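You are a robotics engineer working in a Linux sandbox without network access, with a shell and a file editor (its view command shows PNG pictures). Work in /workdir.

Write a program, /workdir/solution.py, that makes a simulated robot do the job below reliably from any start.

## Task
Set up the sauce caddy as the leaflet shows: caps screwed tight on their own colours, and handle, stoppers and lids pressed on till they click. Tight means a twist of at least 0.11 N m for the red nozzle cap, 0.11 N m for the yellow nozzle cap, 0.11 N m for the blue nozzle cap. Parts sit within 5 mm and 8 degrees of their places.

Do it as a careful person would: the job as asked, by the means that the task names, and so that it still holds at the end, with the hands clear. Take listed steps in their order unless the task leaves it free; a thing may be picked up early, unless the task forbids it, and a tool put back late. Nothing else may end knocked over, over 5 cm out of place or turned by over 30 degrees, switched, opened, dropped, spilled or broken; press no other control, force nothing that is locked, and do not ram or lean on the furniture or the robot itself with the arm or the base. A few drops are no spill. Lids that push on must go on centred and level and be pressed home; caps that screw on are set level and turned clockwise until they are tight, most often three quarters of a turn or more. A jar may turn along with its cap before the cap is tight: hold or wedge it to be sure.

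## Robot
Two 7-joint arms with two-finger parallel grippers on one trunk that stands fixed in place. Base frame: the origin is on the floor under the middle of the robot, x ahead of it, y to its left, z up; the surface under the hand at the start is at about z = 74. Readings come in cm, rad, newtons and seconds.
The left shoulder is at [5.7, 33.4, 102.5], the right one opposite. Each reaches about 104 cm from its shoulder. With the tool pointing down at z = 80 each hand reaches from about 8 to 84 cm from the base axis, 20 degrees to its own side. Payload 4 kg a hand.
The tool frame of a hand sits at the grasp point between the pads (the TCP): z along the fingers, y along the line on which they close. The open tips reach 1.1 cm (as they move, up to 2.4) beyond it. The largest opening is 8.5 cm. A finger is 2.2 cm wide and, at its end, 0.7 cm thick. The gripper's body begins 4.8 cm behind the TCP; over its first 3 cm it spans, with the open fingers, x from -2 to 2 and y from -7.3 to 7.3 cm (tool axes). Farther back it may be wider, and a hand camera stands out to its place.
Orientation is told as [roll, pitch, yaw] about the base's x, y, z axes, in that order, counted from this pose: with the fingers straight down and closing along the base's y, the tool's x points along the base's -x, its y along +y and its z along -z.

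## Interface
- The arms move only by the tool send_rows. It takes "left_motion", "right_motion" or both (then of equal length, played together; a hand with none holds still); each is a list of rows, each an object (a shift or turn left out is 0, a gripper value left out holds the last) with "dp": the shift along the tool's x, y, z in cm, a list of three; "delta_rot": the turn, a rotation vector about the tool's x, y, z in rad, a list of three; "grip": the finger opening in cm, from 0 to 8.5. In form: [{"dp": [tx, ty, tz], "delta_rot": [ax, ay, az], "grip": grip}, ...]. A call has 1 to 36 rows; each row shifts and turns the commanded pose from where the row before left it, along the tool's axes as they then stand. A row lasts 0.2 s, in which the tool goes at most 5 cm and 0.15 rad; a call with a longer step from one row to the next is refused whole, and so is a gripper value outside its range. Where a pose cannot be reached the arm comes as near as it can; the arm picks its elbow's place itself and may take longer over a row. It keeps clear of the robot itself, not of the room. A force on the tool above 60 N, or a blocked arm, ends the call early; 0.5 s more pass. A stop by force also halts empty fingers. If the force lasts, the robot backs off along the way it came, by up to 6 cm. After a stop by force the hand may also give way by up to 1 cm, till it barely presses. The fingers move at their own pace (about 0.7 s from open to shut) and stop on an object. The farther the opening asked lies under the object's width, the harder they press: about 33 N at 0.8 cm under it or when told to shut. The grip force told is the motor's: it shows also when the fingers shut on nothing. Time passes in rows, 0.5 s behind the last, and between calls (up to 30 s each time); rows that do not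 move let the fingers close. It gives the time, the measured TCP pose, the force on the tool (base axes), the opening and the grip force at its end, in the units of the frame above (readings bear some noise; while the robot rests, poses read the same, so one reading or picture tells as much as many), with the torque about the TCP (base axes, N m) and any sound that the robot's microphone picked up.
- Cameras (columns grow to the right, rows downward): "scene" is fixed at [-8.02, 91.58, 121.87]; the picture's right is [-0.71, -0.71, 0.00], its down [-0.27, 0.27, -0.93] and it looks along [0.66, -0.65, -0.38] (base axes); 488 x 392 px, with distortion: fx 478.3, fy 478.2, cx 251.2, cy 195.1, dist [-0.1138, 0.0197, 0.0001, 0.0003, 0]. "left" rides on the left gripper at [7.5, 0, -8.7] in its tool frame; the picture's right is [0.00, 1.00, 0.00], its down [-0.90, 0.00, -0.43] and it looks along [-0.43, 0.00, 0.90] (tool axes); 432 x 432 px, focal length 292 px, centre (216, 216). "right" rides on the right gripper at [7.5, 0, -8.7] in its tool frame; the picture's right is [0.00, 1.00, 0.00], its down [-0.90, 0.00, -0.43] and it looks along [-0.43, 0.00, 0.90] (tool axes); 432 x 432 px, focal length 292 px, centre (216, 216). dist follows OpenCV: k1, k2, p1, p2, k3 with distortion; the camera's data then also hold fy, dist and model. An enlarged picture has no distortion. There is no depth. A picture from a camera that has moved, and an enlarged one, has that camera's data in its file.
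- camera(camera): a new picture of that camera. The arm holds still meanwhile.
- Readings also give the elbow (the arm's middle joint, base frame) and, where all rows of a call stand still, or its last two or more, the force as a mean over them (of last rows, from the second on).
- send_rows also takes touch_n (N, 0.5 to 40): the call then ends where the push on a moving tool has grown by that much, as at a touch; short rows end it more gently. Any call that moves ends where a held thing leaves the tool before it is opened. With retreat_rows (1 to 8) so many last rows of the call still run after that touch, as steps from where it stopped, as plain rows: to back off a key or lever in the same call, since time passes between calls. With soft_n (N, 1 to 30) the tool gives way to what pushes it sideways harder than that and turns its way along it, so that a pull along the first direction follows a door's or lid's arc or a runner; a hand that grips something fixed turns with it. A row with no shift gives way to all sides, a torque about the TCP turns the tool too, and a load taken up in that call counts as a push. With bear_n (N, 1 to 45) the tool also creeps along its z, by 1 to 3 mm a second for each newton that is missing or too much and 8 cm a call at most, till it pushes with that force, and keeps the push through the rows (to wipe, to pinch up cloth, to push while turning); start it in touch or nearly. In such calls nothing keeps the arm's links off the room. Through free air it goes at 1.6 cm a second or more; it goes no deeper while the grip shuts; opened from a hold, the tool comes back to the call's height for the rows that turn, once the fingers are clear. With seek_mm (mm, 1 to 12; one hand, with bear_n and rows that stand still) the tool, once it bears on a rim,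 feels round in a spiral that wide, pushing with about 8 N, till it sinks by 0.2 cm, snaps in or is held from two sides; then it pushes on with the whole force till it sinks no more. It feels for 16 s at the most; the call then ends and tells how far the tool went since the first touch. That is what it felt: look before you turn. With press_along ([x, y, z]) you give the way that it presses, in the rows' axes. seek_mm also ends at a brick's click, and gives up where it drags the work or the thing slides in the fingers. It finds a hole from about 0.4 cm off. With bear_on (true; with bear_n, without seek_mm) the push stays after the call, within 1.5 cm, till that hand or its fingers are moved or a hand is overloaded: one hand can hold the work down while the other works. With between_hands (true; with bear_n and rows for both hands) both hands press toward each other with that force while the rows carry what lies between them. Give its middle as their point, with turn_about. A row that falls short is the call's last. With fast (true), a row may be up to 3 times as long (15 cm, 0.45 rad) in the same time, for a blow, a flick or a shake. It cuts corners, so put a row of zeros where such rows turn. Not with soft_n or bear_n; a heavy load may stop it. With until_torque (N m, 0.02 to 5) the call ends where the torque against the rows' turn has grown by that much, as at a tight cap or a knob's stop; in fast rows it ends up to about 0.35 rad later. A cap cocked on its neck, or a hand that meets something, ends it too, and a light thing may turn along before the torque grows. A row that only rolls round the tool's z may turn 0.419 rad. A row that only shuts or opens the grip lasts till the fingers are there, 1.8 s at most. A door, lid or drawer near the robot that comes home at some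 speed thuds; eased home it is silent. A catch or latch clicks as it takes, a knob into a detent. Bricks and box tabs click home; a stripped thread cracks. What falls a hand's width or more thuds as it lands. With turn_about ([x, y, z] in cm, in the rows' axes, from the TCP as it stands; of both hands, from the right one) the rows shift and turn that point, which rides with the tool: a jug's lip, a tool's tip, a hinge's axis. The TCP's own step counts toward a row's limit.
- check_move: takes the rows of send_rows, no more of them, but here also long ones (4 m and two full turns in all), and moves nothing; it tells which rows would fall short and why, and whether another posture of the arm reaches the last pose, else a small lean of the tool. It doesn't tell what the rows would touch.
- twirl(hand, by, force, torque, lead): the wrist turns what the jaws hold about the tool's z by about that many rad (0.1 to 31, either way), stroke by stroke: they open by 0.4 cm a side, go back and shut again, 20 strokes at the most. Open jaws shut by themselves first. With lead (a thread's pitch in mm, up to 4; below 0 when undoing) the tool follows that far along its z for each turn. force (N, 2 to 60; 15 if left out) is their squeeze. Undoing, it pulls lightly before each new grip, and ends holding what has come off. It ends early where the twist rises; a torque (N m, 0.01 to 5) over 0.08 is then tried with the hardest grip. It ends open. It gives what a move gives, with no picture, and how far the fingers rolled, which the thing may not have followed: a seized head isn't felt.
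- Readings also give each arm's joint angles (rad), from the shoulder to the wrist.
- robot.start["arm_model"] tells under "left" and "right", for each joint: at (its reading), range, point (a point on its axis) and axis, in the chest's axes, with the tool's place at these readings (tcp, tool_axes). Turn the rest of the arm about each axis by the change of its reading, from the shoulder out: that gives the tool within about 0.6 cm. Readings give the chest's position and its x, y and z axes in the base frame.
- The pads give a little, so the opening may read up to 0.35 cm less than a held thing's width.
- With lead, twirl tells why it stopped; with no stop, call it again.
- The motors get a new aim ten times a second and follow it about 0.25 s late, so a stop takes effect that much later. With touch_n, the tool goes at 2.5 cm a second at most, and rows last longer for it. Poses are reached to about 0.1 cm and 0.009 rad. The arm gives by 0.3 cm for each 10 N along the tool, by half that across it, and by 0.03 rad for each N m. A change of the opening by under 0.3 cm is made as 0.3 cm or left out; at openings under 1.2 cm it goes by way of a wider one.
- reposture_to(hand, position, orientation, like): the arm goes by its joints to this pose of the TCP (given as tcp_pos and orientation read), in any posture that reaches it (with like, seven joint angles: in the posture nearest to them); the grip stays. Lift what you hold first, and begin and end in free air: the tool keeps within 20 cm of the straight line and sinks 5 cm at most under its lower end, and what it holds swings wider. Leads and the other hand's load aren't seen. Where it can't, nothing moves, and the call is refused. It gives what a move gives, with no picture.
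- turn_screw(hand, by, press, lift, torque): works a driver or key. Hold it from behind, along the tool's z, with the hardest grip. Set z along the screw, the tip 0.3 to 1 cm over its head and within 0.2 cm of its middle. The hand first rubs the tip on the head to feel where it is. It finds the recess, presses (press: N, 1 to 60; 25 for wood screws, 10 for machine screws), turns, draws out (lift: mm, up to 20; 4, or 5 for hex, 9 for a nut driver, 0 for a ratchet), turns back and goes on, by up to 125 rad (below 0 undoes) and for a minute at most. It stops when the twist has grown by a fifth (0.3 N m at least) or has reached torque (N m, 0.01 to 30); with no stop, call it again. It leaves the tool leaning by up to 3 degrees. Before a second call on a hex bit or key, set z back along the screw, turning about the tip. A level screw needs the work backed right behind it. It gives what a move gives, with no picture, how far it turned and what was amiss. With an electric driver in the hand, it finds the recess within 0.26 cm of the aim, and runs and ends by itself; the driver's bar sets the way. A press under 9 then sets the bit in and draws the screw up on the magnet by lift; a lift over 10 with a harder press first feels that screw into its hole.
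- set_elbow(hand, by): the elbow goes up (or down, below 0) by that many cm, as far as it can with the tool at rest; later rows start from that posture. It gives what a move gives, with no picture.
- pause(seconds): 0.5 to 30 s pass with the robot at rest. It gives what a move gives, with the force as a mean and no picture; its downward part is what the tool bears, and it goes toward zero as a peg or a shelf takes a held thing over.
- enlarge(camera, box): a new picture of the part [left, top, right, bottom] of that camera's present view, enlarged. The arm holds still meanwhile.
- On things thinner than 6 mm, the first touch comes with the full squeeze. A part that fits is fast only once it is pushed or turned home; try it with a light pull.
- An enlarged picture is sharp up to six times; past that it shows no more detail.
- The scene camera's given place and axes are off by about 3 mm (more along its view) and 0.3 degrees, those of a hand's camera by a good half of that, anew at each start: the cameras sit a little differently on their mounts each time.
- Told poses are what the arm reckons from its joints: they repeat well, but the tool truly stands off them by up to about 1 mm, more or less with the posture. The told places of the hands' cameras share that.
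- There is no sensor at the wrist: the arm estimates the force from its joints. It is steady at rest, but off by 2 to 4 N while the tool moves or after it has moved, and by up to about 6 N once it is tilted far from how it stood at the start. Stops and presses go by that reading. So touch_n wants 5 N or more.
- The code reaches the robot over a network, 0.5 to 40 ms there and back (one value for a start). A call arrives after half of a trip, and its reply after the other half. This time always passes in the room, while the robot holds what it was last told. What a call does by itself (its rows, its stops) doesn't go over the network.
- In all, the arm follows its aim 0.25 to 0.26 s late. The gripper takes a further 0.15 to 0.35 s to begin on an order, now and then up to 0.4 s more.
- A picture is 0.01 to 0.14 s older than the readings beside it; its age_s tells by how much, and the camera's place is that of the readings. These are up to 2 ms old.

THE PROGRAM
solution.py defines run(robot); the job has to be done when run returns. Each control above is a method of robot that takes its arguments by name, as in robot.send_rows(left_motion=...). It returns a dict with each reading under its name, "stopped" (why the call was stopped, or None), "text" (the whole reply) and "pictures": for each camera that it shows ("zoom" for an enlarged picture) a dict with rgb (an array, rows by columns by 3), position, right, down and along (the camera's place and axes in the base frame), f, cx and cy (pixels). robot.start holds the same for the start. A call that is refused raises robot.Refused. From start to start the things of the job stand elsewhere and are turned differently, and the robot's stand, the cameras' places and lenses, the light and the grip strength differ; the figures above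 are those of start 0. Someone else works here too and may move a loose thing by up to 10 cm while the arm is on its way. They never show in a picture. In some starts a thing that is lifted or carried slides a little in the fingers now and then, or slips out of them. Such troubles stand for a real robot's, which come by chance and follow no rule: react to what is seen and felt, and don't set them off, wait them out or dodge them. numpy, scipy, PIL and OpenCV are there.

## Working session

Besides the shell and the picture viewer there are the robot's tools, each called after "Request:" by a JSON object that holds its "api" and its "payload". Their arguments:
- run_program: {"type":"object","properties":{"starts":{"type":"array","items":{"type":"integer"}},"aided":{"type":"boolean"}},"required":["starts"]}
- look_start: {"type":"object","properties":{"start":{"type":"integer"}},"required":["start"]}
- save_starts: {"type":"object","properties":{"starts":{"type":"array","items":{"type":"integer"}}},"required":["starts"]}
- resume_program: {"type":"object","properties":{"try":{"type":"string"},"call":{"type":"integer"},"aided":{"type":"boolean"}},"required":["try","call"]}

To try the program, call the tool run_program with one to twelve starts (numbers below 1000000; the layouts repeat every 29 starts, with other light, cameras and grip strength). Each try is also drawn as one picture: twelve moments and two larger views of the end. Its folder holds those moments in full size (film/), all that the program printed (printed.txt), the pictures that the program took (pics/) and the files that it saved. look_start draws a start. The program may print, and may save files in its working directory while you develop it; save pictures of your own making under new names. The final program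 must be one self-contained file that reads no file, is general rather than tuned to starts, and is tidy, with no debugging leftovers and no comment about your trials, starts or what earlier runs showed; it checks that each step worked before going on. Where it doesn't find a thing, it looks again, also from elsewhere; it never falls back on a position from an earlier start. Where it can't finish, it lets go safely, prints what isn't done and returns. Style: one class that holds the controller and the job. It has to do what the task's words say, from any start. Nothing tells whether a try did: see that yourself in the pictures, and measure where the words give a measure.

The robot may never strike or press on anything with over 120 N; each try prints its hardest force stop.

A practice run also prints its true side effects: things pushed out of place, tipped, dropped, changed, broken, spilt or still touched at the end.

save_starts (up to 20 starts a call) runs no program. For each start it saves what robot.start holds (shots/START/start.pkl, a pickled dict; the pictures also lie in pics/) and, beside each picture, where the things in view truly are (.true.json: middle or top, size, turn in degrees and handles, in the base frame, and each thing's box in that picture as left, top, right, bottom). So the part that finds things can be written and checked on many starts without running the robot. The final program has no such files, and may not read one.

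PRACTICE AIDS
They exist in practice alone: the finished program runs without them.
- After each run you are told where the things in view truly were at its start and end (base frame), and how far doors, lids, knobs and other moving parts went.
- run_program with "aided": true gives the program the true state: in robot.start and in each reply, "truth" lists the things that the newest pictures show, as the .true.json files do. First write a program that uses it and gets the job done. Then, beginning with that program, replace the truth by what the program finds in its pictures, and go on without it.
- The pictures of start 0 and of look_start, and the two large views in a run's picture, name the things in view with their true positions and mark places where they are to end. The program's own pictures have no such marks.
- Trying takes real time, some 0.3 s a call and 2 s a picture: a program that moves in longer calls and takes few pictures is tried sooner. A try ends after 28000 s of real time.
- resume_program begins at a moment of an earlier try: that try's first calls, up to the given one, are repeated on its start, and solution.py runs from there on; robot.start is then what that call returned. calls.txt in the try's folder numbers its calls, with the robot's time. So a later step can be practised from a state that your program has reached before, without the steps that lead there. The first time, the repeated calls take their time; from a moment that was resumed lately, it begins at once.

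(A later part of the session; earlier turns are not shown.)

```bash
cd /workdir/dev && cat see.py
```

```text
    # ------------------------------------------------------------ seeing

    def view_of(self, hand, picture):
        u, _, vt = np.linalg.svd(np.c_[picture["right"], picture["down"], picture["along"]])
        told = pose(picture["position"], u @ vt)
        return Record(hand=hand, told=told, T=told @ nudged(np.eye(4), self.mount_error[hand]), f=picture["f"],
                      centre=np.array([picture["cx"], picture["cy"]]) - 0.5, size=picture["rgb"].shape[1::-1],
                      tool=told @ inverse(MOUNT), gripper=gripper(round(self.opening(hand), 1)),
                      image=(picture["rgb"] / self.white).astype(np.float32))

    def look(self, hand):
        picture = self.robot.camera(camera=hand)["pictures"][hand]
        self.white = white_of(picture["rgb"])
        return self.view_of(hand, picture)

    def clearest(self, item, T, views, count):
        """The views that show the most of the item, were it at T."""
        points, others = apply(T, item.skin[::len(item.skin) // 40 + 1]), self.others(*self.stack(item))
        shares = [in_sight(view, points, others).mean() for view in views]
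        worth = [share * view.f / norm(view.T[:3, 3] - T[:3, 3]) for share, view in zip(shares, views)]
        return [views[i] for i in np.argsort(worth)[::-1][:count] if shares[i] > 0.25]

    def hiders(self, item, T):
        """What may hide the item, were it at T."""
        carried = [(each.shape, T @ inverse(item.T) @ each.T) for each in self.stack(item)[1:]]
        return self.others(*self.stack(item)) + carried

    def fit(self, item, T, views, doubt, reaches, frame=None):
        """Moves the pose T till the item's outline lies on the pictures' edges.

        The doubt holds the likely error of T along and about the frame's axes.
        """
        frame = pose(apply(T, item.shape.middle)) if frame is None else frame
        local, change, stiffness = inverse(frame) @ T, np.zeros(6), np.asarray(doubt, float) ** -2
        for reach in reaches:
            matrix, pull, others = np.diag(stiffness), -stiffness * change, self.hiders(item, T)
            for view in views:
                points, gradient, shift, trust = find_edges(view, item.shape, T, reach, others)
                slope, weight = slopes(points, gradient, frame), edge_weights(gradient, shift, trust, reach)
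                matrix, pull = matrix + slope.T @ (slope * weight[:, None]), pull + slope.T @ (weight * shift)
            change = change + np.linalg.solve(matrix, pull)
            T = frame @ nudged(np.eye(4), change) @ local
        return T

    def match(self, item, T, views):
        """The share of the item's visible outline that the pictures confirm at T; nan if too little is in sight."""
        confirmed = []
        for view in views:
            _, gradient, shift, trust = find_edges(view, item.shape, T, 0.2, self.hiders(item, T))
            confirmed += list((trust > 0.25) & (np.abs(shift) < 0.8 + 0.08 * norm(gradient, axis=1)))
        return np.mean(confirmed) if len(confirmed) >= 15 else np.nan

    def calibrate(self, views):
        """Adjusts the cameras' mounts together with the poses of the things found."""
        items = self.known(self.leaflet)
        near = [self.clearest(item, item.T, views, 8) for item in items]
        for reach in (0.4, 0.3, 0.2, 0.2):
            stiffness = np.concatenate([(0.2, 0.2, 0.2, 0.005, 0.005, 0.005)] * 2
                                       + [rest_doubt(item.T, 1) for item in items]) ** -2
            matrix, pull = np.diag(stiffness), np.zeros(len(stiffness))
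            pull[:12] = -stiffness[:12] * np.concatenate(list(self.mount_error.values()))
            for i, item in enumerate(items):
                for view in near[i]:
                    points, gradient, shift, trust = find_edges(view, item.shape, item.T, reach, self.others(item))
                    slope = np.c_[-slopes(points, gradient, view.T), slopes(points, gradient, pose(middle_of(item)))]
                    weight = edge_weights(gradient, shift, trust, reach)
                    at = np.r_[np.arange(6) + 6 * list(SIDE).index(view.hand), np.arange(6) + 6 * i + 12]
                    matrix[np.ix_(at, at)] += slope.T @ (slope * weight[:, None])
                    pull[at] += slope.T @ (weight * shift)
            changes = np.linalg.solve(matrix, pull).reshape(-1, 6)
            for hand, change in zip(SIDE, changes):
                self.mount_error[hand] = self.mount_error[hand] + change
            for view in views:
                view.T = view.told @ nudged(np.eye(4), self.mount_error[view.hand])
            for item, change in zip(items, changes[2:]):
                frame = pose(middle_of(item))
                item.T = self.settled(item, nudged(frame, change) @ inverse(frame) @ item.T)

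    # ------------------------------------------------------------ finding

    def beyond_board(self, point):
        return -10 if self.board.T is None else (np.abs(apply(inverse(self.board.T), point)[:2]) - BOARD_SIZE).max()

    def settled(self, item, T):
        """The pose near T in which the item would be at rest on the board or the table."""
        shape, axes, middle = item.shape, T[:3, :3], apply(T, item.shape.middle)
        sides = [Z, -Z, unit(axes[2] * (1, 1, 0))] if is_round(item) else [Z, X, -X]
        levelling = min((swing(axes @ side, Z) for side in sides), key=norm)
        beyond = self.beyond_board(middle)
        leaning = norm(levelling) > (0.12 if -1 < beyond < shape.bound and axes[2, 2] > 0.8 else 0.3)
        if not leaning:
            axes = turn(levelling) @ axes
        if is_round(item):
            axes = turn(Z * np.arctan2(axes[1, 2], axes[0, 2])) @ turn(Y * tilt_of(axes))
        return resting(shape, axes, *middle[:2], TABLE if beyond > (-1 if leaning else 0.4) else BOARD)

    def evidence(self, item, view):
        """Which pixels look like the item, and which ones no other thing accounts for."""
        colours, image = set(item.shape.colours) - {"white"}, view.image
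        if "steel" in colours:
            grey = cv2.GaussianBlur(image.mean(2), None, 1)
            like = ramp(np.hypot(*np.gradient(grey)), 0.008, 0.03) * likeness(image, "steel")
        else:
            like = np.max([likeness(image, colour) for colour in colours], axis=0)
        alike = [(other.shape, other.T) for other in self.known(*self.stack(item)) if other is self.leaflet
                 or {"steel", "black", "brown"} & colours or colours & set(other.shape.colours)]
        free = np.ones(like.shape, np.float32)
        for shape, T in alike + [(view.gripper, view.tool)]:
            for piece in shape.pieces:
                corners = apply(T, piece)
                corners = corners[(corners - view.T[:3, 3]) @ view.T[:3, 2] > 1]
                if len(corners) > 2:
                    cv2.fillConvexPoly(free, cv2.convexHull(project(view, corners).astype(np.int32)), 0)
        free = cv2.erode(free, np.ones((5, 5)))
        size = 0.2 * np.median(np.ptp(item.shape.corners, axis=0)) * view.f / (view.T[2, 3] - BOARD)
        return cv2.GaussianBlur(like.astype(np.float32) * free, None, size) * free, free

    def likely_spots(self, views, maps, height, count):
        """The points at this height where the views agree best that there is something."""
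        grid = np.stack(np.meshgrid(np.arange(10, 105, 0.5), np.arange(-80, 85, 0.5), height), -1)[:, :, 0]
        total, seen = np.zeros((2, *grid.shape[:2]))
        for view, (like, free) in zip(views, maps):
            at = project(view, grid).astype(np.float32)
            total += cv2.remap(like, at, None, cv2.INTER_LINEAR)
            seen += cv2.remap(free, at, None, cv2.INTER_LINEAR)
        score = total / (seen + 0.7)
        if self.board.T is not None:
            local = apply(inverse(self.board.T), grid)[..., :2]
            score *= ((local > WORK_AREA[0]) & (local < WORK_AREA[1])).all(-1)
        peaks = (score == cv2.dilate(score, np.ones((9, 9)))) & (score > max(0.2 * score.max(), 0.02))
        return grid[peaks][np.argsort(-score[peaks])[:count]]

    def edge_lean(self, item, spot):
        """How the item would stand, were it at this spot and half on the board's edge; nothing if it is not near."""
        if not is_round(item) or item.shape.bound < 2 or not -1 < self.beyond_board(spot) < item.shape.bound:
            return []
        outward = unit(np.array([self.beyond_board(spot + way) - self.beyond_board(spot - way) for way in (X, Y, Z)]))
        return [turn(0.29 * np.cross(Z, outward))]

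    def attitudes(self, item):
        """The ways in which the item may rest, in groups, the usual one first."""
        facing = np.eye(3) if self.board.T is None else self.board.T[:3, :3]
        yield [facing @ turn(Z * yaw) for yaw in ([0] if is_round(item) else np.linspace(-0.45, 0.45, 9))]
        if item.holds:
            yield [turn(Z * yaw) @ turn(Y * np.pi / 2) for yaw in np.arange(20) * np.pi / 10]
            yield [turn(Y * np.pi)] if is_round(item) else [turn(Z * yaw) for yaw in np.arange(20) * np.pi / 20]

    def right_way_round(self, item, T, views):
        """The pose of a stopper, turned over if the dark hole shows at the end that should be shut."""
        ends, darkness = apply(T, [(0, 0, 0), 2 * item.shape.middle]), [0.0, 0.0]
        flank = apply(T, item.shape.middle)
        for view, (i, end) in product(views, enumerate(ends)):
            eye = view.T[:3, 3]
            points = np.array([end + 0.15 * Z, flank + 0.8 * unit(np.cross(np.cross(T[:3, 2], eye - flank), T[:3, 2]))])
            facing = unit(end - flank) @ unit(eye - end)
            if facing > 0.2 and in_sight(view, points, self.others(item)).all():
                face, side = sample(view.image, project(view, points)[None]).max(2)[0]
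                darkness[i] += facing * (0.6 - min(face / max(side, 0.01), 1.2))
        frame = pose(flank, T[:3, :3])
        return T if darkness[0] >= darkness[1] else frame @ pose(axes=turn(Y * np.pi)) @ inverse(frame) @ T

    def seek(self, item, views, least=0.55):
        """Searches the views for the item, wherever and however it lies. Returns its pose or None."""
        shape, others, found = item.shape, self.others(*self.stack(item)), [(least, None)]
        maps, shifts = [self.evidence(item, view) for view in views], box(*[np.arange(-2, 2.1, 0.4)] * 2, (0,))
        for rank, group in enumerate(self.attitudes(item)):
            guesses, height = [], apply(resting(shape, group[0], 0, 0, BOARD - 0.3), shape.middle)[2]
            for spot in self.likely_spots(views, maps, height, 8 if is_dull(item) else 4):
                near = self.clearest(item, resting(shape, group[0], *spot[:2], BOARD), views, 4)
                for axes in group + self.edge_lean(item, spot) * (rank == 0) if len(near) > 1 else []:
                    T = self.settled(item, resting(shape, axes, *spot[:2], BOARD))
                    totals, counts = zip(*(rough_match(view, shape, T, shifts, others) for view in near))
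                    scores = sum(totals) / (sum(counts) + 15)
                    guesses.append((scores.max(), nudged(T, np.r_[shifts[scores.argmax()], 0, 0, 0]), near))
            for _, T, near in sorted(guesses, key=lambda guess: -guess[0])[:4]:
                T = self.fit(item, T, near, (1, 1, 0.3, 0.1, 0.1, 0.2), (0.8, 0.6, 0.4, 0.3))
                near = self.clearest(item, T, views, 6)
                for reaches in ((0.4, 0.3), (0.2, 0.2)):
                    T = self.settled(item, T)
                    T = self.fit(item, T, near, rest_doubt(T, 1), reaches)
                T = self.settled(item, T)
                if all(distance(other, place, apply(T, item.skin)).min() > -0.5 for other, place in others):
                    found.append((np.nan_to_num(self.match(item, T, near)) - 0.04 * rank, T))
            quality, T = max(found, key=lambda pair: pair[0])
            if quality > 0.6 + 0.45 / shape.bound:
                break
        item.quality = quality
        if T is not None and shape.bound < 2:
            T = self.settled(item, self.right_way_round(item, T, views))
        return T

    def find_board(self, views):
        T = raised(self.tray.T, TABLE - self.tray.T[2, 3])
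        self.board.T = self.fit(self.board, T, views, (3, 3, 0.002, 0.0001, 0.0001, 0.05), (3, 2.5, 2, 1.5, 1, 0.6, 0.4))

    def find_leaflet(self, views):
        """Finds the leaflet behind the board: a white sheet that holds all the drawings of the tray."""
        drawings, found = [], []
        for view in views:
            like, free = self.evidence(thing("drawing", slab(1, 1, 1, "teal")), view)
            at = np.argwhere(like > 0.5)[::20, ::-1]
            rays = np.c_[(at - view.centre) / view.f, np.ones(len(at))] @ view.T[:3, :3].T
            drawings.append((view.T[:3, 3] + 80 * rays, view.T[:3, 3]))
        for x, y, _ in box((18, 23), np.arange(-16, 17, 4), (0,)):
            for yaw in (-0.13, 0.13):
                T = self.board.T @ pose((x, y, 0.7), turn(Z * yaw) @ turn(Y * 0.43))
                near = self.clearest(self.leaflet, T, views, 5)
                T = self.fit(self.leaflet, T, near, (3, 3, 0.05, 0.002, 0.002, 0.15), (3, 3, 2, 1.5, 1, 0.6, 0.4))
                covered = np.concatenate([blocked(self.leaflet.shape, T, *drawing) for drawing in drawings])
                found.append((np.nan_to_num(self.match(self.leaflet, T, near)) + 4 * covered.sum() / (len(covered) + 1), T))
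        self.leaflet.quality, self.leaflet.T = max(found, key=lambda pair: pair[0])

    def find_parts(self, views, least):
        """Seeks the parts that are missing, the large ones first."""
        for part in sorted(self.parts, key=lambda part: (is_dull(part), -part.shape.bound)):
            if part.T is None:
                part.T = self.seek(part, views, least)

    def view_over(self, hand, spot, bearing, height=105):
        """A view from above the spot, looking about that way."""
        self.use(hand)
        poses = [within_reach(hand, downward((*spot[:2], height), bearing + change))
                 for change in (0, 0.3, -0.3, 0.6, -0.6, 0.9, -0.9)]
        self.travel(hand, min(poses, key=lambda T: max(strain(hand, T), 1)), None if self.held[hand] else 8.5)
        return self.look(hand)

    def overview(self, views, scatter):
        """Adds views of the whole board from many sides, starting where the tray is likely to be seen."""
        for hand, side in SIDE.items():
            for x, y, bearing in STATIONS + scatter * self.random.uniform(-1, 1, STATIONS.shape) * (5, 6, 0.5):
                middle = next(T for T in (self.board.T, self.tray.T, upright((55, 0, TABLE))) if T is not None)
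                heading = np.arctan2(middle[1, 0], middle[0, 0])
                views.append(self.view_over(hand, apply(middle, (x, side * y, 0)), heading + side * bearing))
                if self.tray.T is None:
                    self.tray.T = self.seek(self.tray, views, 0.4)

    def survey(self):
        """Finds everything, looking again from elsewhere while something is missing."""
        views = [self.look(hand) for hand in SIDE]
        for scatter in (0, 1, 1.5):
            self.overview(views, scatter)
            self.tray.T = self.seek(self.tray, views, 0.4)
            if self.tray.T is None:
                continue
            self.calibrate(views)
            self.find_board(views)
            self.find_leaflet(views)
            for least in (0.55, 0.48):
                self.find_parts(views, least)
                self.calibrate(views)
            self.find_board(views)
            if all(part.T is not None for part in self.parts):
                break
        if self.tray.T is None:
            raise RuntimeError("the tray is nowhere to be seen")
        self.fixtures = [(STAND, self.leaflet.T), (NEIGHBOURS, self.board.T)]
        self.fixtures += [(CLIPS[part.shape is HANDLE], part.T) for part in self.known(self.leaflet, self.tray)
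                          if not is_round(part) and tilt_of(part.T) < 0.1]

    def refit(self, item, view):
        """Corrects the pose of a thing at rest from a close view. Tells whether it is still there."""
        T = self.fit(item, item.T, [view], rest_doubt(item.T, 0.4), (0.6, 0.4, 0.25, 0.2))
        if self.match(item, T, [view]) < 0.35:
            return False
        self.update(item, T)
        for hand, load in self.held.items():
            if load and load.part is item:
                load.local = inverse(self.tcp(hand)) @ T
        return True

    def refit_load(self, hand, view):
        """Corrects the pose of the part in the hand, which may have slid. Tells whether it is there."""
        load = self.held[hand]
        fits = [self.fit(load.part, load.part.T, [view], doubt, reaches, self.tcp(hand)) for doubt, reaches in (
            ((0.2, 0.04, 0.06, 0.005, 0.03, 0.005), (0.5, 0.3, 0.2, 0.15)),
            ((0.8, 0.1, 0.8, 0.03, 0.25, 0.03), (1.2, 1, 0.8, 0.6, 0.4, 0.3, 0.2)))]
        matches = np.nan_to_num([self.match(load.part, T, [view]) for T in fits], nan=0.5) + (0.1, 0)
        load.local = inverse(self.tcp(hand)) @ fits[matches.argmax()]
        self.update(load.part, self.tcp(hand) @ load.local)
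        return matches.max() > 0.35

    def relocate(self, item, hand):
        """Looks for a thing that is not where it was, first round that place and then all over the board."""
        views = []
        if item.T is not None:
            last = middle_of(item)
            for bearing in SIDE[hand] * np.array([0.3, 1.6, 2.9]):
                views.append(self.view_over(hand, last - turn(Z * bearing) @ X * 4, bearing, 105 if self.held[hand] else 101))
        for scatter in (0, 1, 1):
            T = self.seek(item, views, 0.5) if views else None
            if T is not None:
                if item.T is not None:
                    self.update(item, T)
                item.T, item.mounted = T, False
                return
            self.overview(views, scatter)
        raise RuntimeError(f"the {item.name} is nowhere to be seen")
```

```bash
cd /workdir/dev && cat plan.py
```

```text
    # ------------------------------------------------------------ planning

    def hidden_share(self, tool, opening, points, others):
        """The share of the points that the hand's camera would not see from this pose."""
        view = Record(T=tool @ MOUNT, f=292, centre=216, size=432, tool=tool, gripper=gripper(round(min(opening, 8.5), 1)))
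        return 1 - in_sight(view, points, others).mean()

    def crowding(self, balls, T, *excluded):
        gaps = self.gaps(balls, T, *excluded)
        return np.inf if gaps.min() < 0.1 else 3 * (np.maximum(1 - gaps[2:], 0) ** 2).sum()

    def cheapest(self, options, extra, limit):
        """The best of the options (cost, tool) once its extra cost is added, if it stays under the limit."""
        best = limit, None
        for cost, tool in sorted(options, key=lambda option: option[0]):
            if cost < best[0]:
                best = min(best, (cost + extra(tool), tool), key=lambda option: option[0])
        return best if best[1] is not None else (np.inf, None)

    def pose_cost(self, hand, tool, rise):
        """What the pose costs in strain and tilt, where the hand must be able to rise from it."""
        cost = strain(hand, tool)
        if cost < np.inf:
            cost = max(cost, strain(hand, raised(tool, rise)))
        return cost + 2 * np.arccos(np.clip(-tool[2, 2], -1, 1)) ** 2 + self.whim * self.random.random()

    def spare(self, part):
        """How much wider than the part the fingers open round it."""
        return 0.8 if part.mounted or distance(self.tray.shape, self.tray.T, [middle_of(part)])[0] < 2 else 1.7

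    def best_pick(self, hand, part, T, tools, opening, limit=np.inf):
        """The cost and the pose of the best of the tool's poses at which to take or press the part at T."""
        carried, options = self.stack(part), []
        balls, points = self.body(hand, opening), apply(T, part.skin[::len(part.skin) // 40 + 1])
        for tool in tools:
            lean = offset(within_reach(hand, raised(tool, 2.5)), tool) * (0, 0, 0, 1, 1, 1)
            lean *= not is_round(part) and opening > 0
            if norm(lean) < 0.25 and tool[2, 2] < 0.05:
                options.append((self.pose_cost(hand, nudged(tool, lean), 1) + 60 * lean @ lean, nudged(tool, lean)))

        def extra(tool):
            cost = self.crowding(balls, tool, *carried)
            if cost < np.inf:
                ready = self.standoff(hand, tool)
                cost += self.crowding(balls, ready, *carried)
                cost += 2 * self.hidden_share(ready, opening, points, self.others(*carried)) ** 2
            return cost

        return self.cheapest(options, extra, limit)

    def standoff(self, hand, tool):
        return within_reach(hand, backed(tool, STANDOFF))

    def best_place(self, hand, part, goal, local, width, limit=np.inf):
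        """The cost and the tool's pose for putting the part, held in the local pose, at the goal."""
        carried, rise = self.stack(part), rise_from(part, goal)
        balls, loaded = self.body(hand, width + 0.8), self.body(hand, width, part, local)
        tools = [goal @ spin @ inverse(local) for spin in spins(is_round(part))]

        def extra(tool):
            cost = self.crowding(balls, tool, *carried)
            if cost < np.inf:
                hover, ready = raised(tool, rise), self.ready_above(hand, tool, loaded, rise, carried)
                cost += np.inf if ready is None else 4 * norm(offset(ready, tool)[3:]) ** 2
                cost += self.crowding(balls, self.standoff(hand, tool), *carried)
                cost += 2 * self.hidden_share(hover, width, apply(hover @ local, top_of(part)), self.others(*carried)) ** 2
                if is_seat(goal):
                    others = self.others(part.base, *carried) + [(part.shape, hover @ local)]
                    cost += 2 * self.hidden_share(hover, width, apply(part.base.T, top_of(part.base)), others) ** 2
            return cost

        return self.cheapest([(self.pose_cost(hand, tool, rise), tool) for tool in tools], extra, limit)

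    def ready_above(self, hand, tool, balls, rise, carried):
        """The lowest pose over the tool's pose at which the hand and its load have good room all round."""
        for height in np.arange(rise + 1.3, 20, 1.5):
            ready = within_reach(hand, raised(tool, height))
            room = self.gaps(balls, ready, *carried).min()
            if not 0 < room < 1:
                return ready if room > 0 else None
        return None

    def moves(self, part, source, hands, limit):
        """The ways of taking the part at the source, as long as they cost less than limit()."""
        for way, hand in product(grasps(part), hands):
            cost = way.cost + 0.1 * self.parked[hand] + (way.lever * np.sin(tilt_of(source)) / 2.2) ** 2
            if cost + 2 * (tilt_of(source) - abs(way.tilt)) ** 2 < limit():
                tools = [source @ spin @ way.tool for spin in spins(is_round(part))]
                taking, tool = self.best_pick(hand, part, source, tools, way.width + self.spare(part), limit() - cost)
                if tool is not None:
                    yield Record(hand=hand, width=way.width, tilt=way.tilt, tool=tool, local=inverse(way.tool),
                                 cost=cost + taking)

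    def best_move(self, part, source, goals, limit=25.0, hands=SIDE):
        """The cheapest way of taking the part from the source to one of the goals in one grasp, or None."""
        best = None
        for move in self.moves(part, source, hands, lambda: limit):
            for goal in goals:
                if move.cost + 2 * (tilt_of(goal) - abs(move.tilt)) ** 2 < limit:
                    cost, _ = self.best_place(move.hand, part, goal, move.local, move.width, limit - move.cost)
                    if move.cost + cost < limit:
                        limit = move.cost + cost
                        best = Record(**{**vars(move), "goal": goal, "cost": limit})
        return best

    def best_handover(self, part, seat, limit):
        """The cheapest way of taking the part from the side for the other hand to seat it, or None."""
        sideways = [move for move in self.moves(part, part.T, SIDE, lambda: limit) if abs(move.tilt) > 1.5]
        for move in sorted(sideways, key=lambda move: move.cost + 2 * (move.tilt < 0)):
            offered, balls = meeting(move.hand, move.tilt), self.body(move.hand, move.width, part, move.local)
            if strain(move.hand, offered) < np.inf and self.gaps(balls, offered, part).min() > 1:
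                self.partner = [(gripper(round(move.width, 1)).whole, offered)]
                onward = self.best_move(part, offered @ move.local, [seat], limit - move.cost, [OTHER[move.hand]])
                self.partner = []
                if onward:
                    return Record(**{**vars(move), "goal": None, "cost": move.cost + onward.cost})
        return None

    def best_press(self, part):
        """The hand and the pose in which its shut tips touch the middle of the part's top."""
        best, top = Record(cost=np.inf), part.T @ pose(Z * part.shape.corners[:, 2].max())
        for tilt, hand in product(TILTS[:7], SIDE):
            tool = pose(axes=turn(Y * tilt) * (-1, 1, -1)) @ pose((1.1 * np.sign(tilt), 0, -tip_reach(0)))
            cost, tool = self.best_pick(hand, part, part.T, [top @ spin @ tool for spin in spins()], 0, best.cost)
            if cost + 0.5 * self.parked[hand] + abs(tilt) < best.cost:
                best = Record(hand=hand, tool=tool, cost=cost + 0.5 * self.parked[hand] + abs(tilt))
        if best.cost == np.inf:
            raise RuntimeError(f"no hand reaches the top of the {part.name}")
        return best

    def best_stroke(self, cap):
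        """The hand, the first pose and the angle of the best clockwise stroke on a cap in the caddy."""
        best, hold = Record(cost=np.inf), cap.holds[0]
        for tilt, hand in product(TILTS[:7], SIDE):
            if 2 * tilt ** 2 < best.cost:
                balls, tools = self.body(hand, hold[0] + 0.8), [cap.T @ spin @ grasp(cap, hold, tilt) for spin in spins()]
                costs = [self.pose_cost(hand, tool, 1) for tool in tools]
                costs = [cost if cost > best.cost else cost + self.crowding(balls, tool, cap, cap.base)
                         for cost, tool in zip(costs, tools)]
                for first, count in product(range(len(tools)), (3, 5, 7, 10)):
                    cost = max(costs[first - i] for i in range(count + 1)) + 6 / count + 0.5 * self.parked[hand]
                    if cost < best.cost:
                        best = Record(hand=hand, tool=tools[first], arc=count * 2 * np.pi / len(tools), cost=cost)
        if best.cost == np.inf:
            raise RuntimeError(f"there is no room to turn the {cap.name}")
        return best

    def free_spots(self, part):
        """Upright poses on the board with room round them, the handiest first."""
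        spots = apply(self.board.T, box(np.arange(-12, 6, 2), np.arange(-36, 37, 3), (BOARD - TABLE,)))
        others = self.fixtures + self.others(*self.stack(part))
        room = np.min([distance(shape, T, spots + Z * z) for shape, T in others for z in (0.5, 6)], axis=0)
        worth = np.minimum(room, 9) - 0.15 * np.abs(spots[:, 1] - self.tray.T[1, 3] / 2) - 0.1 * np.abs(spots[:, 0] - 52)
        chosen = []
        for i in np.argsort(-worth):
            if room[i] > part.shape.corners[:, :2].max() + 2 and all(norm(spots[i] - other) > 7 for other in chosen):
                chosen.append(spots[i])
        return [pose(spot, self.board.T[:3, :3]) for spot in chosen]

    def next_move(self, part):
        """The move that seats the part, or one that readies it for that: by a handover or by way of a free spot."""
        seat, lying = part.base.T @ part.seat, tilt_of(part.T) > 1
        best = self.best_move(part, part.T, [seat], 9)
        limit = best.cost - 3 if best else 25
        if limit > 2 and is_round(part):
            spots = self.free_spots(part)[:5]
            if lying and part.shape.bound > 3:
                best = self.best_handover(part, seat, limit) or best
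                limit = min(limit, best.cost - 1) if best else limit
            elif lying:
                spots += [resting(part.shape, spin[:3, :3] @ turn(Y * np.pi / 2), *spot[:2, 3], BOARD)
                          for spot in spots[:2] for spin in spins()[::9]]
            for spot in spots:
                first = self.best_move(part, part.T, [spot], limit - 1)
                onward = first and self.best_move(part, spot, [seat], limit - first.cost)
                if onward:
                    best, limit = first, first.cost + onward.cost - 2
        if best is None:
            best = self.best_move(part, part.T, [seat])
        if best is None:
            raise RuntimeError(f"no grasp takes the {part.name} to its place")
        return best
```

```bash
cd /workdir/dev && cat job.py trace_tools.py tail.py build.py
```

```text
    # ------------------------------------------------------------ handling

    def reach_for(self, part, move, opening, short=0.0):
        """Brings the hand to the part, checking on the way. Returns the pose, or None if the part was elsewhere."""
        hand, planned = move.hand, part.T
        self.use(hand)
        self.travel(hand, self.standoff(hand, move.tool), opening)
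        if not self.refit(part, self.look(hand)):
            self.relocate(part, hand)
            return None
        tool = spun_like(part, part.T, planned) @ inverse(planned) @ move.tool
        if self.glide(hand, backed(tool, STANDOFF - 2), backed(tool, short), pace=1, touch_n=10):
            raise RuntimeError(f"the fingers met something at the {part.name}")
        self.align(hand, backed(tool, short))
        return tool

    def close_on(self, hand, part, width):
        self.grip(hand, 0)
        if not width - 0.45 < self.opening(hand) < width + 0.5:
            self.grip(hand, width + self.spare(part))
            raise RuntimeError(f"the fingers missed the {part.name}")
        return Record(part=part, width=width, source=part.T, local=squeezed(part, inverse(self.tcp(hand)) @ part.T))

    def pick(self, part, move):
        """Lifts the part or takes it from the other hand. Tells whether it was where the move was planned for."""
        hand, giver = move.hand, OTHER[move.hand]
        tool = self.reach_for(part, move, move.width + self.spare(part))
        if tool is None:
            return False
        load = self.close_on(hand, part, move.width)
        if self.held[giver]:
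            self.hand_over(giver, load)
            self.glide(giver, backed(self.tcp(giver), 10), pace=2)
            self.partner = [(gripper(round(self.opening(hand), 1)).whole, self.tcp(hand))]
            self.park(giver)
            self.partner = []
        else:
            self.held[hand], part.mounted = load, False
            if self.glide(hand, raised(tool, max(rise_from(part, part.T), 2.5)), pace=1):
                raise RuntimeError(f"the {part.name} is stuck")
        return True

    def hand_over(self, giver, load):
        """Leaves the load to the other hand, which has closed on it."""
        given, self.held[giver] = self.held[giver], None
        self.held[OTHER[giver]], load.source = load, given.source
        self.grip(giver, given.width + 2.5)

    def take_over(self, hand, part):
        """Has this hand take the part that the other one holds out, and seat it."""
        giver = OTHER[hand]
        self.partner = [(gripper(round(self.opening(giver), 1)).whole, self.tcp(giver))]
        move = self.best_move(part, part.T, [part.base.T @ part.seat], hands=[hand])
        if move is None or not self.pick(part, move):
            raise RuntimeError(f"the {hand} hand cannot take the {part.name} over")
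        self.place(hand)

    def place(self, hand, goal=None):
        """Puts the part in the hand at the goal or, with none, on its seat, and lets go of it."""
        load = self.held[hand]
        part, seating = load.part, goal is None
        for _ in range(3):
            goal = part.base.T @ part.seat if seating else goal
            rise, (_, tool) = rise_from(part, goal), self.best_place(hand, part, goal, load.local, load.width)
            if tool is None:
                raise RuntimeError(f"the {part.name} cannot be put down as it is held")
            balls = self.body(hand, load.width, part, load.local)
            self.travel(hand, self.ready_above(hand, tool, balls, rise, self.stack(part)))
            view, before = self.look(hand), load.local
            self.refit_load(hand, view)
            if seating and not self.refit(part.base, view):
                self.relocate(self.tray, hand)
            elif norm(offset(load.local, before)[3:]) < 0.1:
                break
        else:
            raise RuntimeError(f"the {part.name} and its place do not keep still")
        self.lower(hand, tool, None if seating else goal)
        self.release(hand, seating)

    def lower(self, hand, planned, spot):
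        """Lowers the part in the hand, by sight and by touch, on to the spot or, with none, its seat."""
        load = self.held[hand]
        part = load.part

        def aim():
            goal = part.base.T @ part.seat if spot is None else spot
            return spun_like(part, goal, planned @ load.local) @ inverse(load.local), rise_from(part, goal)

        tool, rise = aim()
        path = [raised(tool, self.tcp(hand)[2, 3] - tool[2, 3]), raised(tool, rise)]
        for attempt in range(4):
            self.glide(hand, *path, pace=1, touch_n=8)
            if spot is None:
                view = self.look(hand)
                self.refit_load(hand, view)
                self.refit(part.base, view)
            tool, rise = aim()
            self.align(hand, raised(tool, rise))
            self.glide(hand, raised(tool, -0.8), pace=0.5, touch_n=7)
            if self.tcp(hand)[2, 3] > tool[2, 3] + 0.45 and attempt:
                self.bear(hand, 10, seek_mm=4)
                self.bear(hand, 2)
            if self.tcp(hand)[2, 3] < tool[2, 3] + 0.45:
                return
            path = [raised(self.tcp(hand), tool[2, 3] + rise - self.tcp(hand)[2, 3])]
        raise RuntimeError(f"the {part.name} does not go into its place")

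    def bear(self, hand, force, **options):
        self.send(hand, [{}] * 5, bear_n=force, press_along=(-self.tcp(hand)[2, :3]).tolist(), **options)

    def release(self, hand, seated):
        """Opens the hand, draws it back and checks that the part stays as it was put."""
        load, self.held[hand] = self.held[hand], None
        part, T = load.part, load.part.T
        if seated:
            seat = spun_like(part, part.base.T @ part.seat, T)
            self.update(part, pose((*T[:2, 3], seat[2, 3]), seat[:3, :3]))
        else:
            self.update(part, self.settled(part, T))
        self.grip(hand, load.width + 0.8)
        self.glide(hand, self.standoff(hand, self.tcp(hand)), pace=1.5)
        part.mounted = seated
        if not self.refit(part, self.look(hand)) or seated and norm(part.T[:2, 3] - seat[:2, 3]) > 0.6:
            self.relocate(part, hand)
            raise RuntimeError(f"the {part.name} did not stay in its place")

    def bring(self, part):
        """Seats the part, by way of a free spot if it has to be stood up or handed on."""
        for _ in range(5):
            if part.T is None:
                self.relocate(part, "left")
            move, snaps = self.next_move(part), self.snaps
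            if not self.pick(part, move):
                continue
            if move.goal is None:
                self.travel(move.hand, meeting(move.hand, move.tilt))
                self.refit_load(move.hand, self.look(move.hand))
                self.take_over(OTHER[move.hand], part)
            else:
                self.place(move.hand, None if is_seat(move.goal) else move.goal)
            if part.mounted:
                part.clicked = self.snaps > snaps
                return
        raise RuntimeError(f"the {part.name} could not be brought to its place")

    def press(self, part):
        """Presses the part with shut fingers, harder and harder, till it clicks."""
        move = self.best_press(part)
        hand, snaps = move.hand, self.snaps
        tool = self.reach_for(part, move, 0, short=0.6)
        if tool is None:
            raise RuntimeError(f"the {part.name} has left its place")
        self.glide(hand, backed(tool, 0.1), raised(tool, -0.8), pace=0.5, touch_n=6)
        for force in (18, 30, 45):
            if self.snaps == snaps:
                self.bear(hand, force)
        if self.snaps == snaps:
            self.glide(hand, raised(self.tcp(hand), -0.6), pace=0.2)
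        self.bear(hand, 2)
        self.glide(hand, raised(self.tcp(hand), 4), pace=1.5)
        part.clicked = self.snaps > snaps
        if not part.clicked:
            raise RuntimeError(f"the {part.name} did not click")

    def start_thread(self, cap):
        """Turns the cap, in short strokes, far enough for the bottle to hang by it."""
        move = self.best_stroke(cap)
        hand, opening = move.hand, cap.holds[0][0] + 0.8
        tool = self.reach_for(cap, move, opening)
        if tool is None:
            raise RuntimeError(f"the {cap.name} has left its place")
        for _ in range(int(np.ceil(3.6 / move.arc))):
            self.close_on(hand, cap, cap.holds[0][0])
            axis, start = pose(cap.T[:3, 3]), self.tcp(hand)
            turned = [axis @ upright((0, 0, 0), -arc) @ inverse(axis) @ start for arc in np.linspace(0, move.arc, 10)]
            stroke = steps([start, *(raised(T, -0.7) for T in turned), turned[-1]], 0.4, 0.14)
            back = steps(turned[::-3], 2, 0.14)
            if self.send(hand, rows(stroke) + [{}, {"grip": opening}] + rows(back) + [{}]):
                raise RuntimeError(f"the hand met something while turning the {cap.name}")
            sunk = LEAD * move.arc / (2 * np.pi)
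            tool, cap.T = raised(tool, -sunk), raised(cap.T, -sunk)
            self.align(hand, tool)
        self.glide(hand, self.standoff(hand, tool), pace=2)

    def tighten(self, hand, cap):
        """Has the other hand take the bottle by its body while this one turns the cap tight."""
        helper, load, bottle = OTHER[hand], self.held[hand], cap.base
        side = grasp(bottle, SIDE_HOLDS[0], np.pi / 2)
        station = meeting(helper, 1) @ inverse(side)
        poses = [station @ spin @ inverse(load.local) for spin in spins()]
        self.travel(hand, min(poses, key=lambda T: strain(hand, T) + 0.1 * norm(offset(T, self.tcp(hand))[3:])))
        if not self.refit_load(hand, self.look(hand)):
            raise RuntimeError(f"the {bottle.name} does not hang by its cap")
        self.partner = [(gripper(round(self.opening(hand), 1)).whole, self.tcp(hand))]
        move = Record(hand=helper, tool=spun_like(bottle, bottle.T, station) @ side)
        if self.reach_for(bottle, move, 8.5) is None:
            raise RuntimeError(f"the {helper} hand does not see the {bottle.name}")
        self.hand_over(hand, self.close_on(helper, bottle, SIDE_HOLDS[0][0]))
        level = grasp(cap, cap.holds[0], 0)
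        self.glide(hand, spun_like(cap, cap.T, self.tcp(hand) @ inverse(level)) @ level, pace=1)
        for _ in range(3):
            self.call("twirl", hand=hand, by=9, force=15, torque=0.25, lead=10 * LEAD)
            cap.done = self.twist_test(hand) > TIGHT
            if cap.done:
                break
        cap.T = bottle.T @ pose(Z * CAP_HOME)
        self.glide(hand, backed(self.tcp(hand), STANDOFF), pace=2)

    def twist_test(self, hand):
        """The twist that the other hand bears when this one turns the cap a little further."""
        holder = f"{OTHER[hand]}_torque"
        self.grip(hand, 3.5)
        rest, twist = self.call("pause", seconds=1)[holder][2], 0
        for _ in range(6):
            self.send(hand, [{"delta_rot": [0, 0, 0.04]}, {}])
            twist = rest - self.call("pause", seconds=0.5)[holder][2]
            if twist > TIGHT:
                break
        self.grip(hand, 5.8)
        return twist

    def screw(self, cap):
        bottle = cap.base
        self.start_thread(cap)
        bottle.holds = [(width, low + cap.T[2, 3] - bottle.T[2, 3], bite) for width, low, bite in cap.holds]
        move = self.best_move(bottle, bottle.T, [self.tray.T @ bottle.seat])
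        if move is None or not self.pick(bottle, move):
            raise RuntimeError(f"the {bottle.name} cannot be lifted by its cap")
        self.tighten(move.hand, cap)
        bottle.holds = [(width, low + CAP_HOME, bite) for width, low, bite in cap.holds]
        self.take_over(move.hand, bottle)
        if not cap.done:
            raise RuntimeError(f"the {cap.name} does not get tight")

    # ------------------------------------------------------------ the job

    def install(self, part):
        if part.base is not self.tray and not part.base.mounted:
            self.bring(part.base)
        if not part.mounted:
            self.bring(part)
        if any(part is cap for cap in self.kit.caps):
            if not part.done:
                self.screw(part)
        elif any(part is other for other in self.kit.handle + self.kit.stoppers + self.kit.lids) and not part.clicked:
            self.press(part)
        part.done = True

    def recover(self):
        """Puts down what the hands hold and draws them clear."""
        self.partner = []
        for hand, load in self.held.items():
            if load:
                self.place(hand, None if is_seat(load.source) else load.source)
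            elif not self.parked[hand]:
                self.glide(hand, raised(self.tcp(hand), 5), pace=1.5)

    def persist(self, part):
        for attempt in range(5):
            self.whim = 0.5 * attempt
            try:
                if attempt:
                    self.recover()
                return self.install(part)
            except (RuntimeError, self.robot.Refused) as trouble:
                print(f"Setback with the {part.name}: {trouble}.")

    def run(self):
        self.survey()
        for part in self.parts:
            if part.base is self.tray or part.base.done:
                self.persist(part)
        for hand in SIDE:
            self.park(hand)
        undone = [part.name for part in self.parts if not part.done]
        print(f"Not done: {', '.join(undone)}." if undone else "The caddy is set up.")


def run(robot):
    SauceCaddy(robot).run()
"""dev only: wraps the solution with logging"""
import time,pickle,functools,traceback,os,json,numpy as np
NAMES={'peanut bottle':'peanut sauce bottle','chilli bottle':'chilli sauce bottle','soy bottle':'sweet soy sauce bottle','handle':'black carrying handle','shaker':'steel pepper shaker','green jar':'green topping jar','pink jar':'pink topping jar','green lid':'green jar lid'}
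for c in('red','yellow','blue'): NAMES[c+' cap']=c+' nozzle cap'; NAMES[c+' stopper']=c+' tip stopper'
def traced(G):
    def run(robot):
        C=G['SauceCaddy']; log=open('log.txt','w'); t0=time.time(); S=dict(depth=0,truth={},calls=0,pics=0,c=None)
        opt=json.load(open('/workdir/dev/opt.json')) if os.path.exists('/workdir/dev/opt.json') else {}
        def out(*a): print('  '*S['depth']+' '.join(str(x) for x in a),file=log,flush=True)
        def P(T): return '[%.2f %.2f %.2f|t%.0f y%.0f]'%(*T[:3,3],np.degrees(min(G['tilt_of'](T),np.pi-G['tilt_of'](T))),np.degrees(np.arctan2(-T[0,1],T[1,1])))
        def err(p):
            if p.T is None: return 'NONE'
            ts=[t for t in S['truth'] if t['name']==NAMES.get(p.name) or ('divider' in p.name and 'divider' in t['name'])]
            if not ts: return ''
            m=G['middle_of'](p); t=min(ts,key=lambda t:np.linalg.norm(m-t['centre'])); d=m-t['centre']
            return 'err %.2f,%.2f,%.2f t%.0f/%s'%(*d,np.degrees(G['tilt_of'](p.T)),t['tilt'])
        def F(x):
            if isinstance(x,np.ndarray) and x.shape==(4,4): return P(x)
            if hasattr(x,'name'): return x.name
            if hasattr(x,'image'): return 'view'
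            if hasattr(x,'__dict__'): return '{'+' '.join(f'{k}={F(v)}' for k,v in vars(x).items())+'}'
            if isinstance(x,(float,np.floating)): return '%.2f'%x
            if isinstance(x,np.ndarray): return str(x.round(2).tolist())
            if isinstance(x,(list,tuple)): return '('+','.join(F(v) for v in x[:3])+')' if len(x)<4 else f'<{len(x)}>'
            return str(x)[:90]
        class R:
            start=robot.start; Refused=robot.Refused
            def __getattr__(s,n):
                def f(**k):
                    S['calls']+=1
                    r=getattr(robot,n)(**k)
                    if 'truth' in r and n=='camera': S['truth']=r['truth']
                    if n in('camera','enlarge'): out(f"#{S['calls']} {n}"); return r
                    if n=='check_move':
                        if 'every row is in' not in r['text']: out(f"#{S['calls']} CHECK",r['text'][:300].replace('\n',' '))
                        return r
                    h=k.get('hand') or ('left' if 'left_motion' in k else 'right' if 'right_motion' in k else None)
                    extra=[l for l in r['text'].split('\n') if not l.startswith(('time_s','left_','right_','chest','left joints','right joints','ran all'))]
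                    o={a:b for a,b in k.items() if not a.endswith('motion') and a not in('hand','like','press_along','position','orientation')}
                    if h:
                        T=G['pose'](r[h+'_tcp_pos'],G['Rotation'].from_euler('xyz',r[h+'_orientation']).as_matrix()*(-1,1,-1))
                        out(f"#{S['calls']} {n[:5]} {h[0]} n{len(k.get(h+'_motion',[]))} {o or ''} t{r['time_s']:.0f} {P(T)} w{r[h+'_gripper_width']} F{r[h+'_force']} q3,5,6,7={[round(r[h+'_joint angles'][i],1) for i in(2,4,5,6)]}",' '.join(extra)[:260])
                    else: out(f"#{S['calls']} {n} M",r['left_torque'],r['right_torque'],' '.join(extra)[:100])
                    return r
                return f
        def wrap(n,quiet=False):
            f=getattr(C,n)
            @functools.wraps(f)
            def g(self,*a,**k):
                t=time.time()
                if not quiet: out(f'> {n}',*[F(x) for x in a],f'@{t-t0:.0f}s')
                S['depth']+=1
                try: r=f(self,*a,**k)
                except Exception as e:
                    S['depth']-=1; out(f'! {n}',repr(e)[:300]); raise
                S['depth']-=1
                if n in('refit','refit_load'):
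                    p=a[0] if n=='refit' else self.held[a[0]].part
                    out(f'= {n} {p.name} {r} m{self.match(p,p.T,[a[1]]):.2f} {P(p.T)} {err(p)}', P(self.held[a[0]].local) if n=='refit_load' else '')
                    if opt.get('draw'):
                        import dv; v=a[1]; v.rgb=(v.image*self.white).clip(0,255).astype(np.uint8); dv.Image.fromarray(dv.draw(v,[(p.shape,p.T)],1.5)).save(f"fit{S['calls']:04d}_{n}.jpg")
                elif n=='seek': out(f'= seek {a[0].name} q{a[0].quality:.2f}',F(r),f'{time.time()-t:.1f}s')
                elif quiet or r is not None: out(f'= {n}',F(r),f'{time.time()-t:.1f}s')
                return r
            setattr(C,n,g)
        for n in 'survey relocate pick place lower release bring press start_thread tighten twist_test screw recover persist park reposture take_over inspect'.split():
            if hasattr(C,n): wrap(n)
        for n in 'refit refit_load next_move best_press best_stroke seek'.split(): wrap(n,True)
        ov=C.overview
        def overview(self,views,scatter):
            ov(self,views,scatter)
            if not S.get('saved'):
                S['saved']=1; pickle.dump([(v.hand,v.told,(v.image*100).round().astype(np.uint8)) for v in views],open('views.pkl','wb'))
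        C.overview=overview
        c=C(R())
        def save(tag):
            st={k:getattr(c,k) for k in('mount_error','parked','snaps')}; st['things']={t.name:{k:getattr(t,k) for k in('T','mounted','clicked','done','holds')} for t in(c.board,c.leaflet,c.tray,*c.parts)}
            st['fixtures']=c.fixtures; st['call']=S['calls']; pickle.dump(st,open(f'state_{tag}.pkl','wb'))
        ps=C.persist
        def persist(self,part):
            if part.done: return
            if opt.get('until')==part.name: raise SystemExit
            save(part.name.replace(' ','_')); out(f"STATE {part.name} after call {S['calls']}"); return ps(self,part)
        C.persist=persist
        if opt.get('resume'):
            st=pickle.load(open(opt['resume'],'rb')); C.survey=lambda self:None
            for k in('mount_error','parked','snaps','fixtures'): setattr(c,k,st[k])
            for t in(c.board,c.leaflet,c.tray,*c.parts): vars(t).update({k:v for k,v in st['things'][t.name].items() if k!='holds'})
            S['calls']=st['call']
        try: c.run()
        except SystemExit: pass
        except Exception: out(traceback.format_exc()); print(traceback.format_exc()[-600:])
        out('END',time.time()-t0,c.state['time_s']); print('real %.0f s, robot %.0f s, calls %d'%(time.time()-t0,c.state['time_s'],S['calls']))
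    return run


import sys
sys.path.insert(0, '/workdir/dev')
import trace_tools
run = trace_tools.traced(globals())
import sys,os
D='/workdir/dev/'
def source(): return ''.join(open(D+f).read() for f in ('core.py','parts.py','kin.py','head.py','arm.py','see.py','plan.py','job.py') if os.path.exists(D+f))
if __name__=='__main__':
    s=source(); open(D+'built.py','w').write(s)
    if len(sys.argv)>1: open('/workdir/solution.py','w').write(s+(open(D+sys.argv[1]).read() if sys.argv[1]!='final' else ''))
    print(len(s.split('\n')),'lines')
```

```bash
cd /workdir && python3 dev/build.py tail.py && cat dev/opt.json && ls runs | tail -5
```

```text
1583 lines
{"draw":1}
013_start14
013_start15
013_start18
013_start3
013_start7
```

Request:
{"api": "run_program", "payload": {"starts": [2], "aided": true}}

```text
start 2: the program ran to its end; ended at 2257 s after 1296 calls; force stops 0; side effects: none; picture: runs/014_start2/film.png
truly, at the start (base frame, cm): short orange divider middle [74.4, -23.5, 76.8], turned -77.0 degrees; short orange divider middle [77.7, -38.1, 76.8], turned -77.0 degrees; chilli sauce bottle middle [37.9, 15.6, 80.7], turned 9.0 degrees; peanut sauce bottle middle [50.9, 27.5, 80.7], turned -138.0 degrees; sweet soy sauce bottle middle [60.3, 11.4, 80.7], turned -96.0 degrees; green topping jar middle [53.0, -32.7, 78.2], turned 84.0 degrees; pink topping jar middle [64.4, -39.2, 78.2], turned 117.0 degrees; steel pepper shaker middle [67.1, -45.8, 79.2], turned -172.0 degrees; black carrying handle middle [70.7, -32.0, 81.0], turned -77.0 degrees; red nozzle cap middle [61.4, 39.9, 76.1], turned 74.0 degrees; red tip stopper middle [51.1, -24.3, 75.8], turned 58.0 degrees; yellow nozzle cap middle [43.4, 0.4, 76.9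], turned 113.0 degrees; yellow tip stopper middle [43.4, 27.5, 75.8], turned 85.0 degrees; blue nozzle cap middle [33.9, 22.7, 76.6], turned 63.0 degrees; blue tip stopper middle [35.9, 31.9, 75.0], turned -84.0 degrees; green jar lid middle [55.0, -41.7, 75.6], turned -114.0 degrees
truly, at the end (base frame, cm): short orange divider middle [59.5, -1.7, 75.4], turned 12.0 degrees; short orange divider middle [60.6, -7.8, 75.4], turned 8.0 degrees; chilli sauce bottle middle [50.1, 8.9, 77.1], turned -11.0 degrees; peanut sauce bottle middle [63.9, -7.3, 81.5], turned 63.0 degrees; sweet soy sauce bottle middle [64.6, -12.9, 81.1], turned 156.0 degrees; green topping jar middle [53.0, -32.7, 78.2], turned 84.0 degrees; pink topping jar middle [64.5, -39.2, 78.2], turned 117.0 degrees; steel pepper shaker middle [67.1, -45.8, 79.2], turned -172.0 degrees; black carrying handle middle [71.4, -33.1, 82.4], turned -74.0 degrees; red nozzle cap middle [51.3, 15.6, 77.0], turned 11.0 degrees; red tip stopper middle [51.1, -24.3, 75.8], turned 58.0 degrees; yellow nozzle cap middle [63.9, -7.3, 88.4], turned -159.0 degrees; yellow tip stopper middle [43.4, 27.5, 75.8], turned 85.0 degrees; blue nozzle cap middle [33.9, 22.7, 76.6], turned 62.0 degrees; blue tip stopper middle [35.9, 31.9, 75.0], turned -84.0 degrees; green jar lid middle [55.1, -41.7, 75.6], turned -114.0 degrees
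Setback with the left divider: the left hand finds no way to its goal.
Setback with the handle: the handle does not go into its place.
Setback with the handle: the handle does not go into its place.
Setback with the handle: the handle cannot be put down as it is held.
Setback with the handle: the handle cannot be put down as it is held.
Setback with the handle: the handle cannot be put down as it is held.
Setback with the yellow cap: the peanut bottle is nowhere to be seen.
Setback with the yellow cap: the peanut bottle is nowhere to be seen.
Setback with the yellow cap: the peanut bottle is nowhere to be seen.
Setback with the yellow cap: the peanut bottle is nowhere to be seen.
Setback with the yellow cap: the peanut bottle is nowhere to be seen.
solution.py:667: RuntimeWarning: overflow encountered in matmul
  each.T = change @ each.T
solution.py:46: RuntimeWarning: invalid value encountered in matmul
  return pose(-T[:3, :3].T @ T[:3, 3], T[:3, :3].T)
solution.py:665: RuntimeWarning: invalid value encountered in matmul
  change = T @ inverse(item.T)
solution.py:667: RuntimeWarning: invalid value encountered in matmul
  each.T = change @ each.T
Setback with the red cap: a pose is out of the left arm's reach.
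Setback with the red cap: the chilli bottle cannot be put down as it is held.
Setback with the red cap: a pose is out of the left arm's reach.
Setback with the red cap: a pose is out of the left arm's reach.
Setback with the red cap: a pose is out of the left arm's reach.
  File "solution.py", line 781, in travel
    if not self.follow(hand, goal):
           ~~~~~~~~~~~^^^^^^^^^^^^
  File "solution.py", line 788, in follow
    for route in self.routes(hand, goal):
                 ~~~~~~~~~~~^^^^^^^^^^^^
  File "solution.py", line 770, in routes
    across = twisting(a, b, sorted(twists(a, b), key=lambda twist: abs(twist - roll))[way])
  File "solution.py", line 576, in twisting
    for t in np.linspace(0, 1, int(2 * (abs(twist) + norm(tip))) + 2)]
                               ~~~^^^^^^^^^^^^^^^^^^^^^^^^^^^^^^
ValueError: cannot convert float NaN to integer

real 2707 s, robot 2257 s, calls 1296
```

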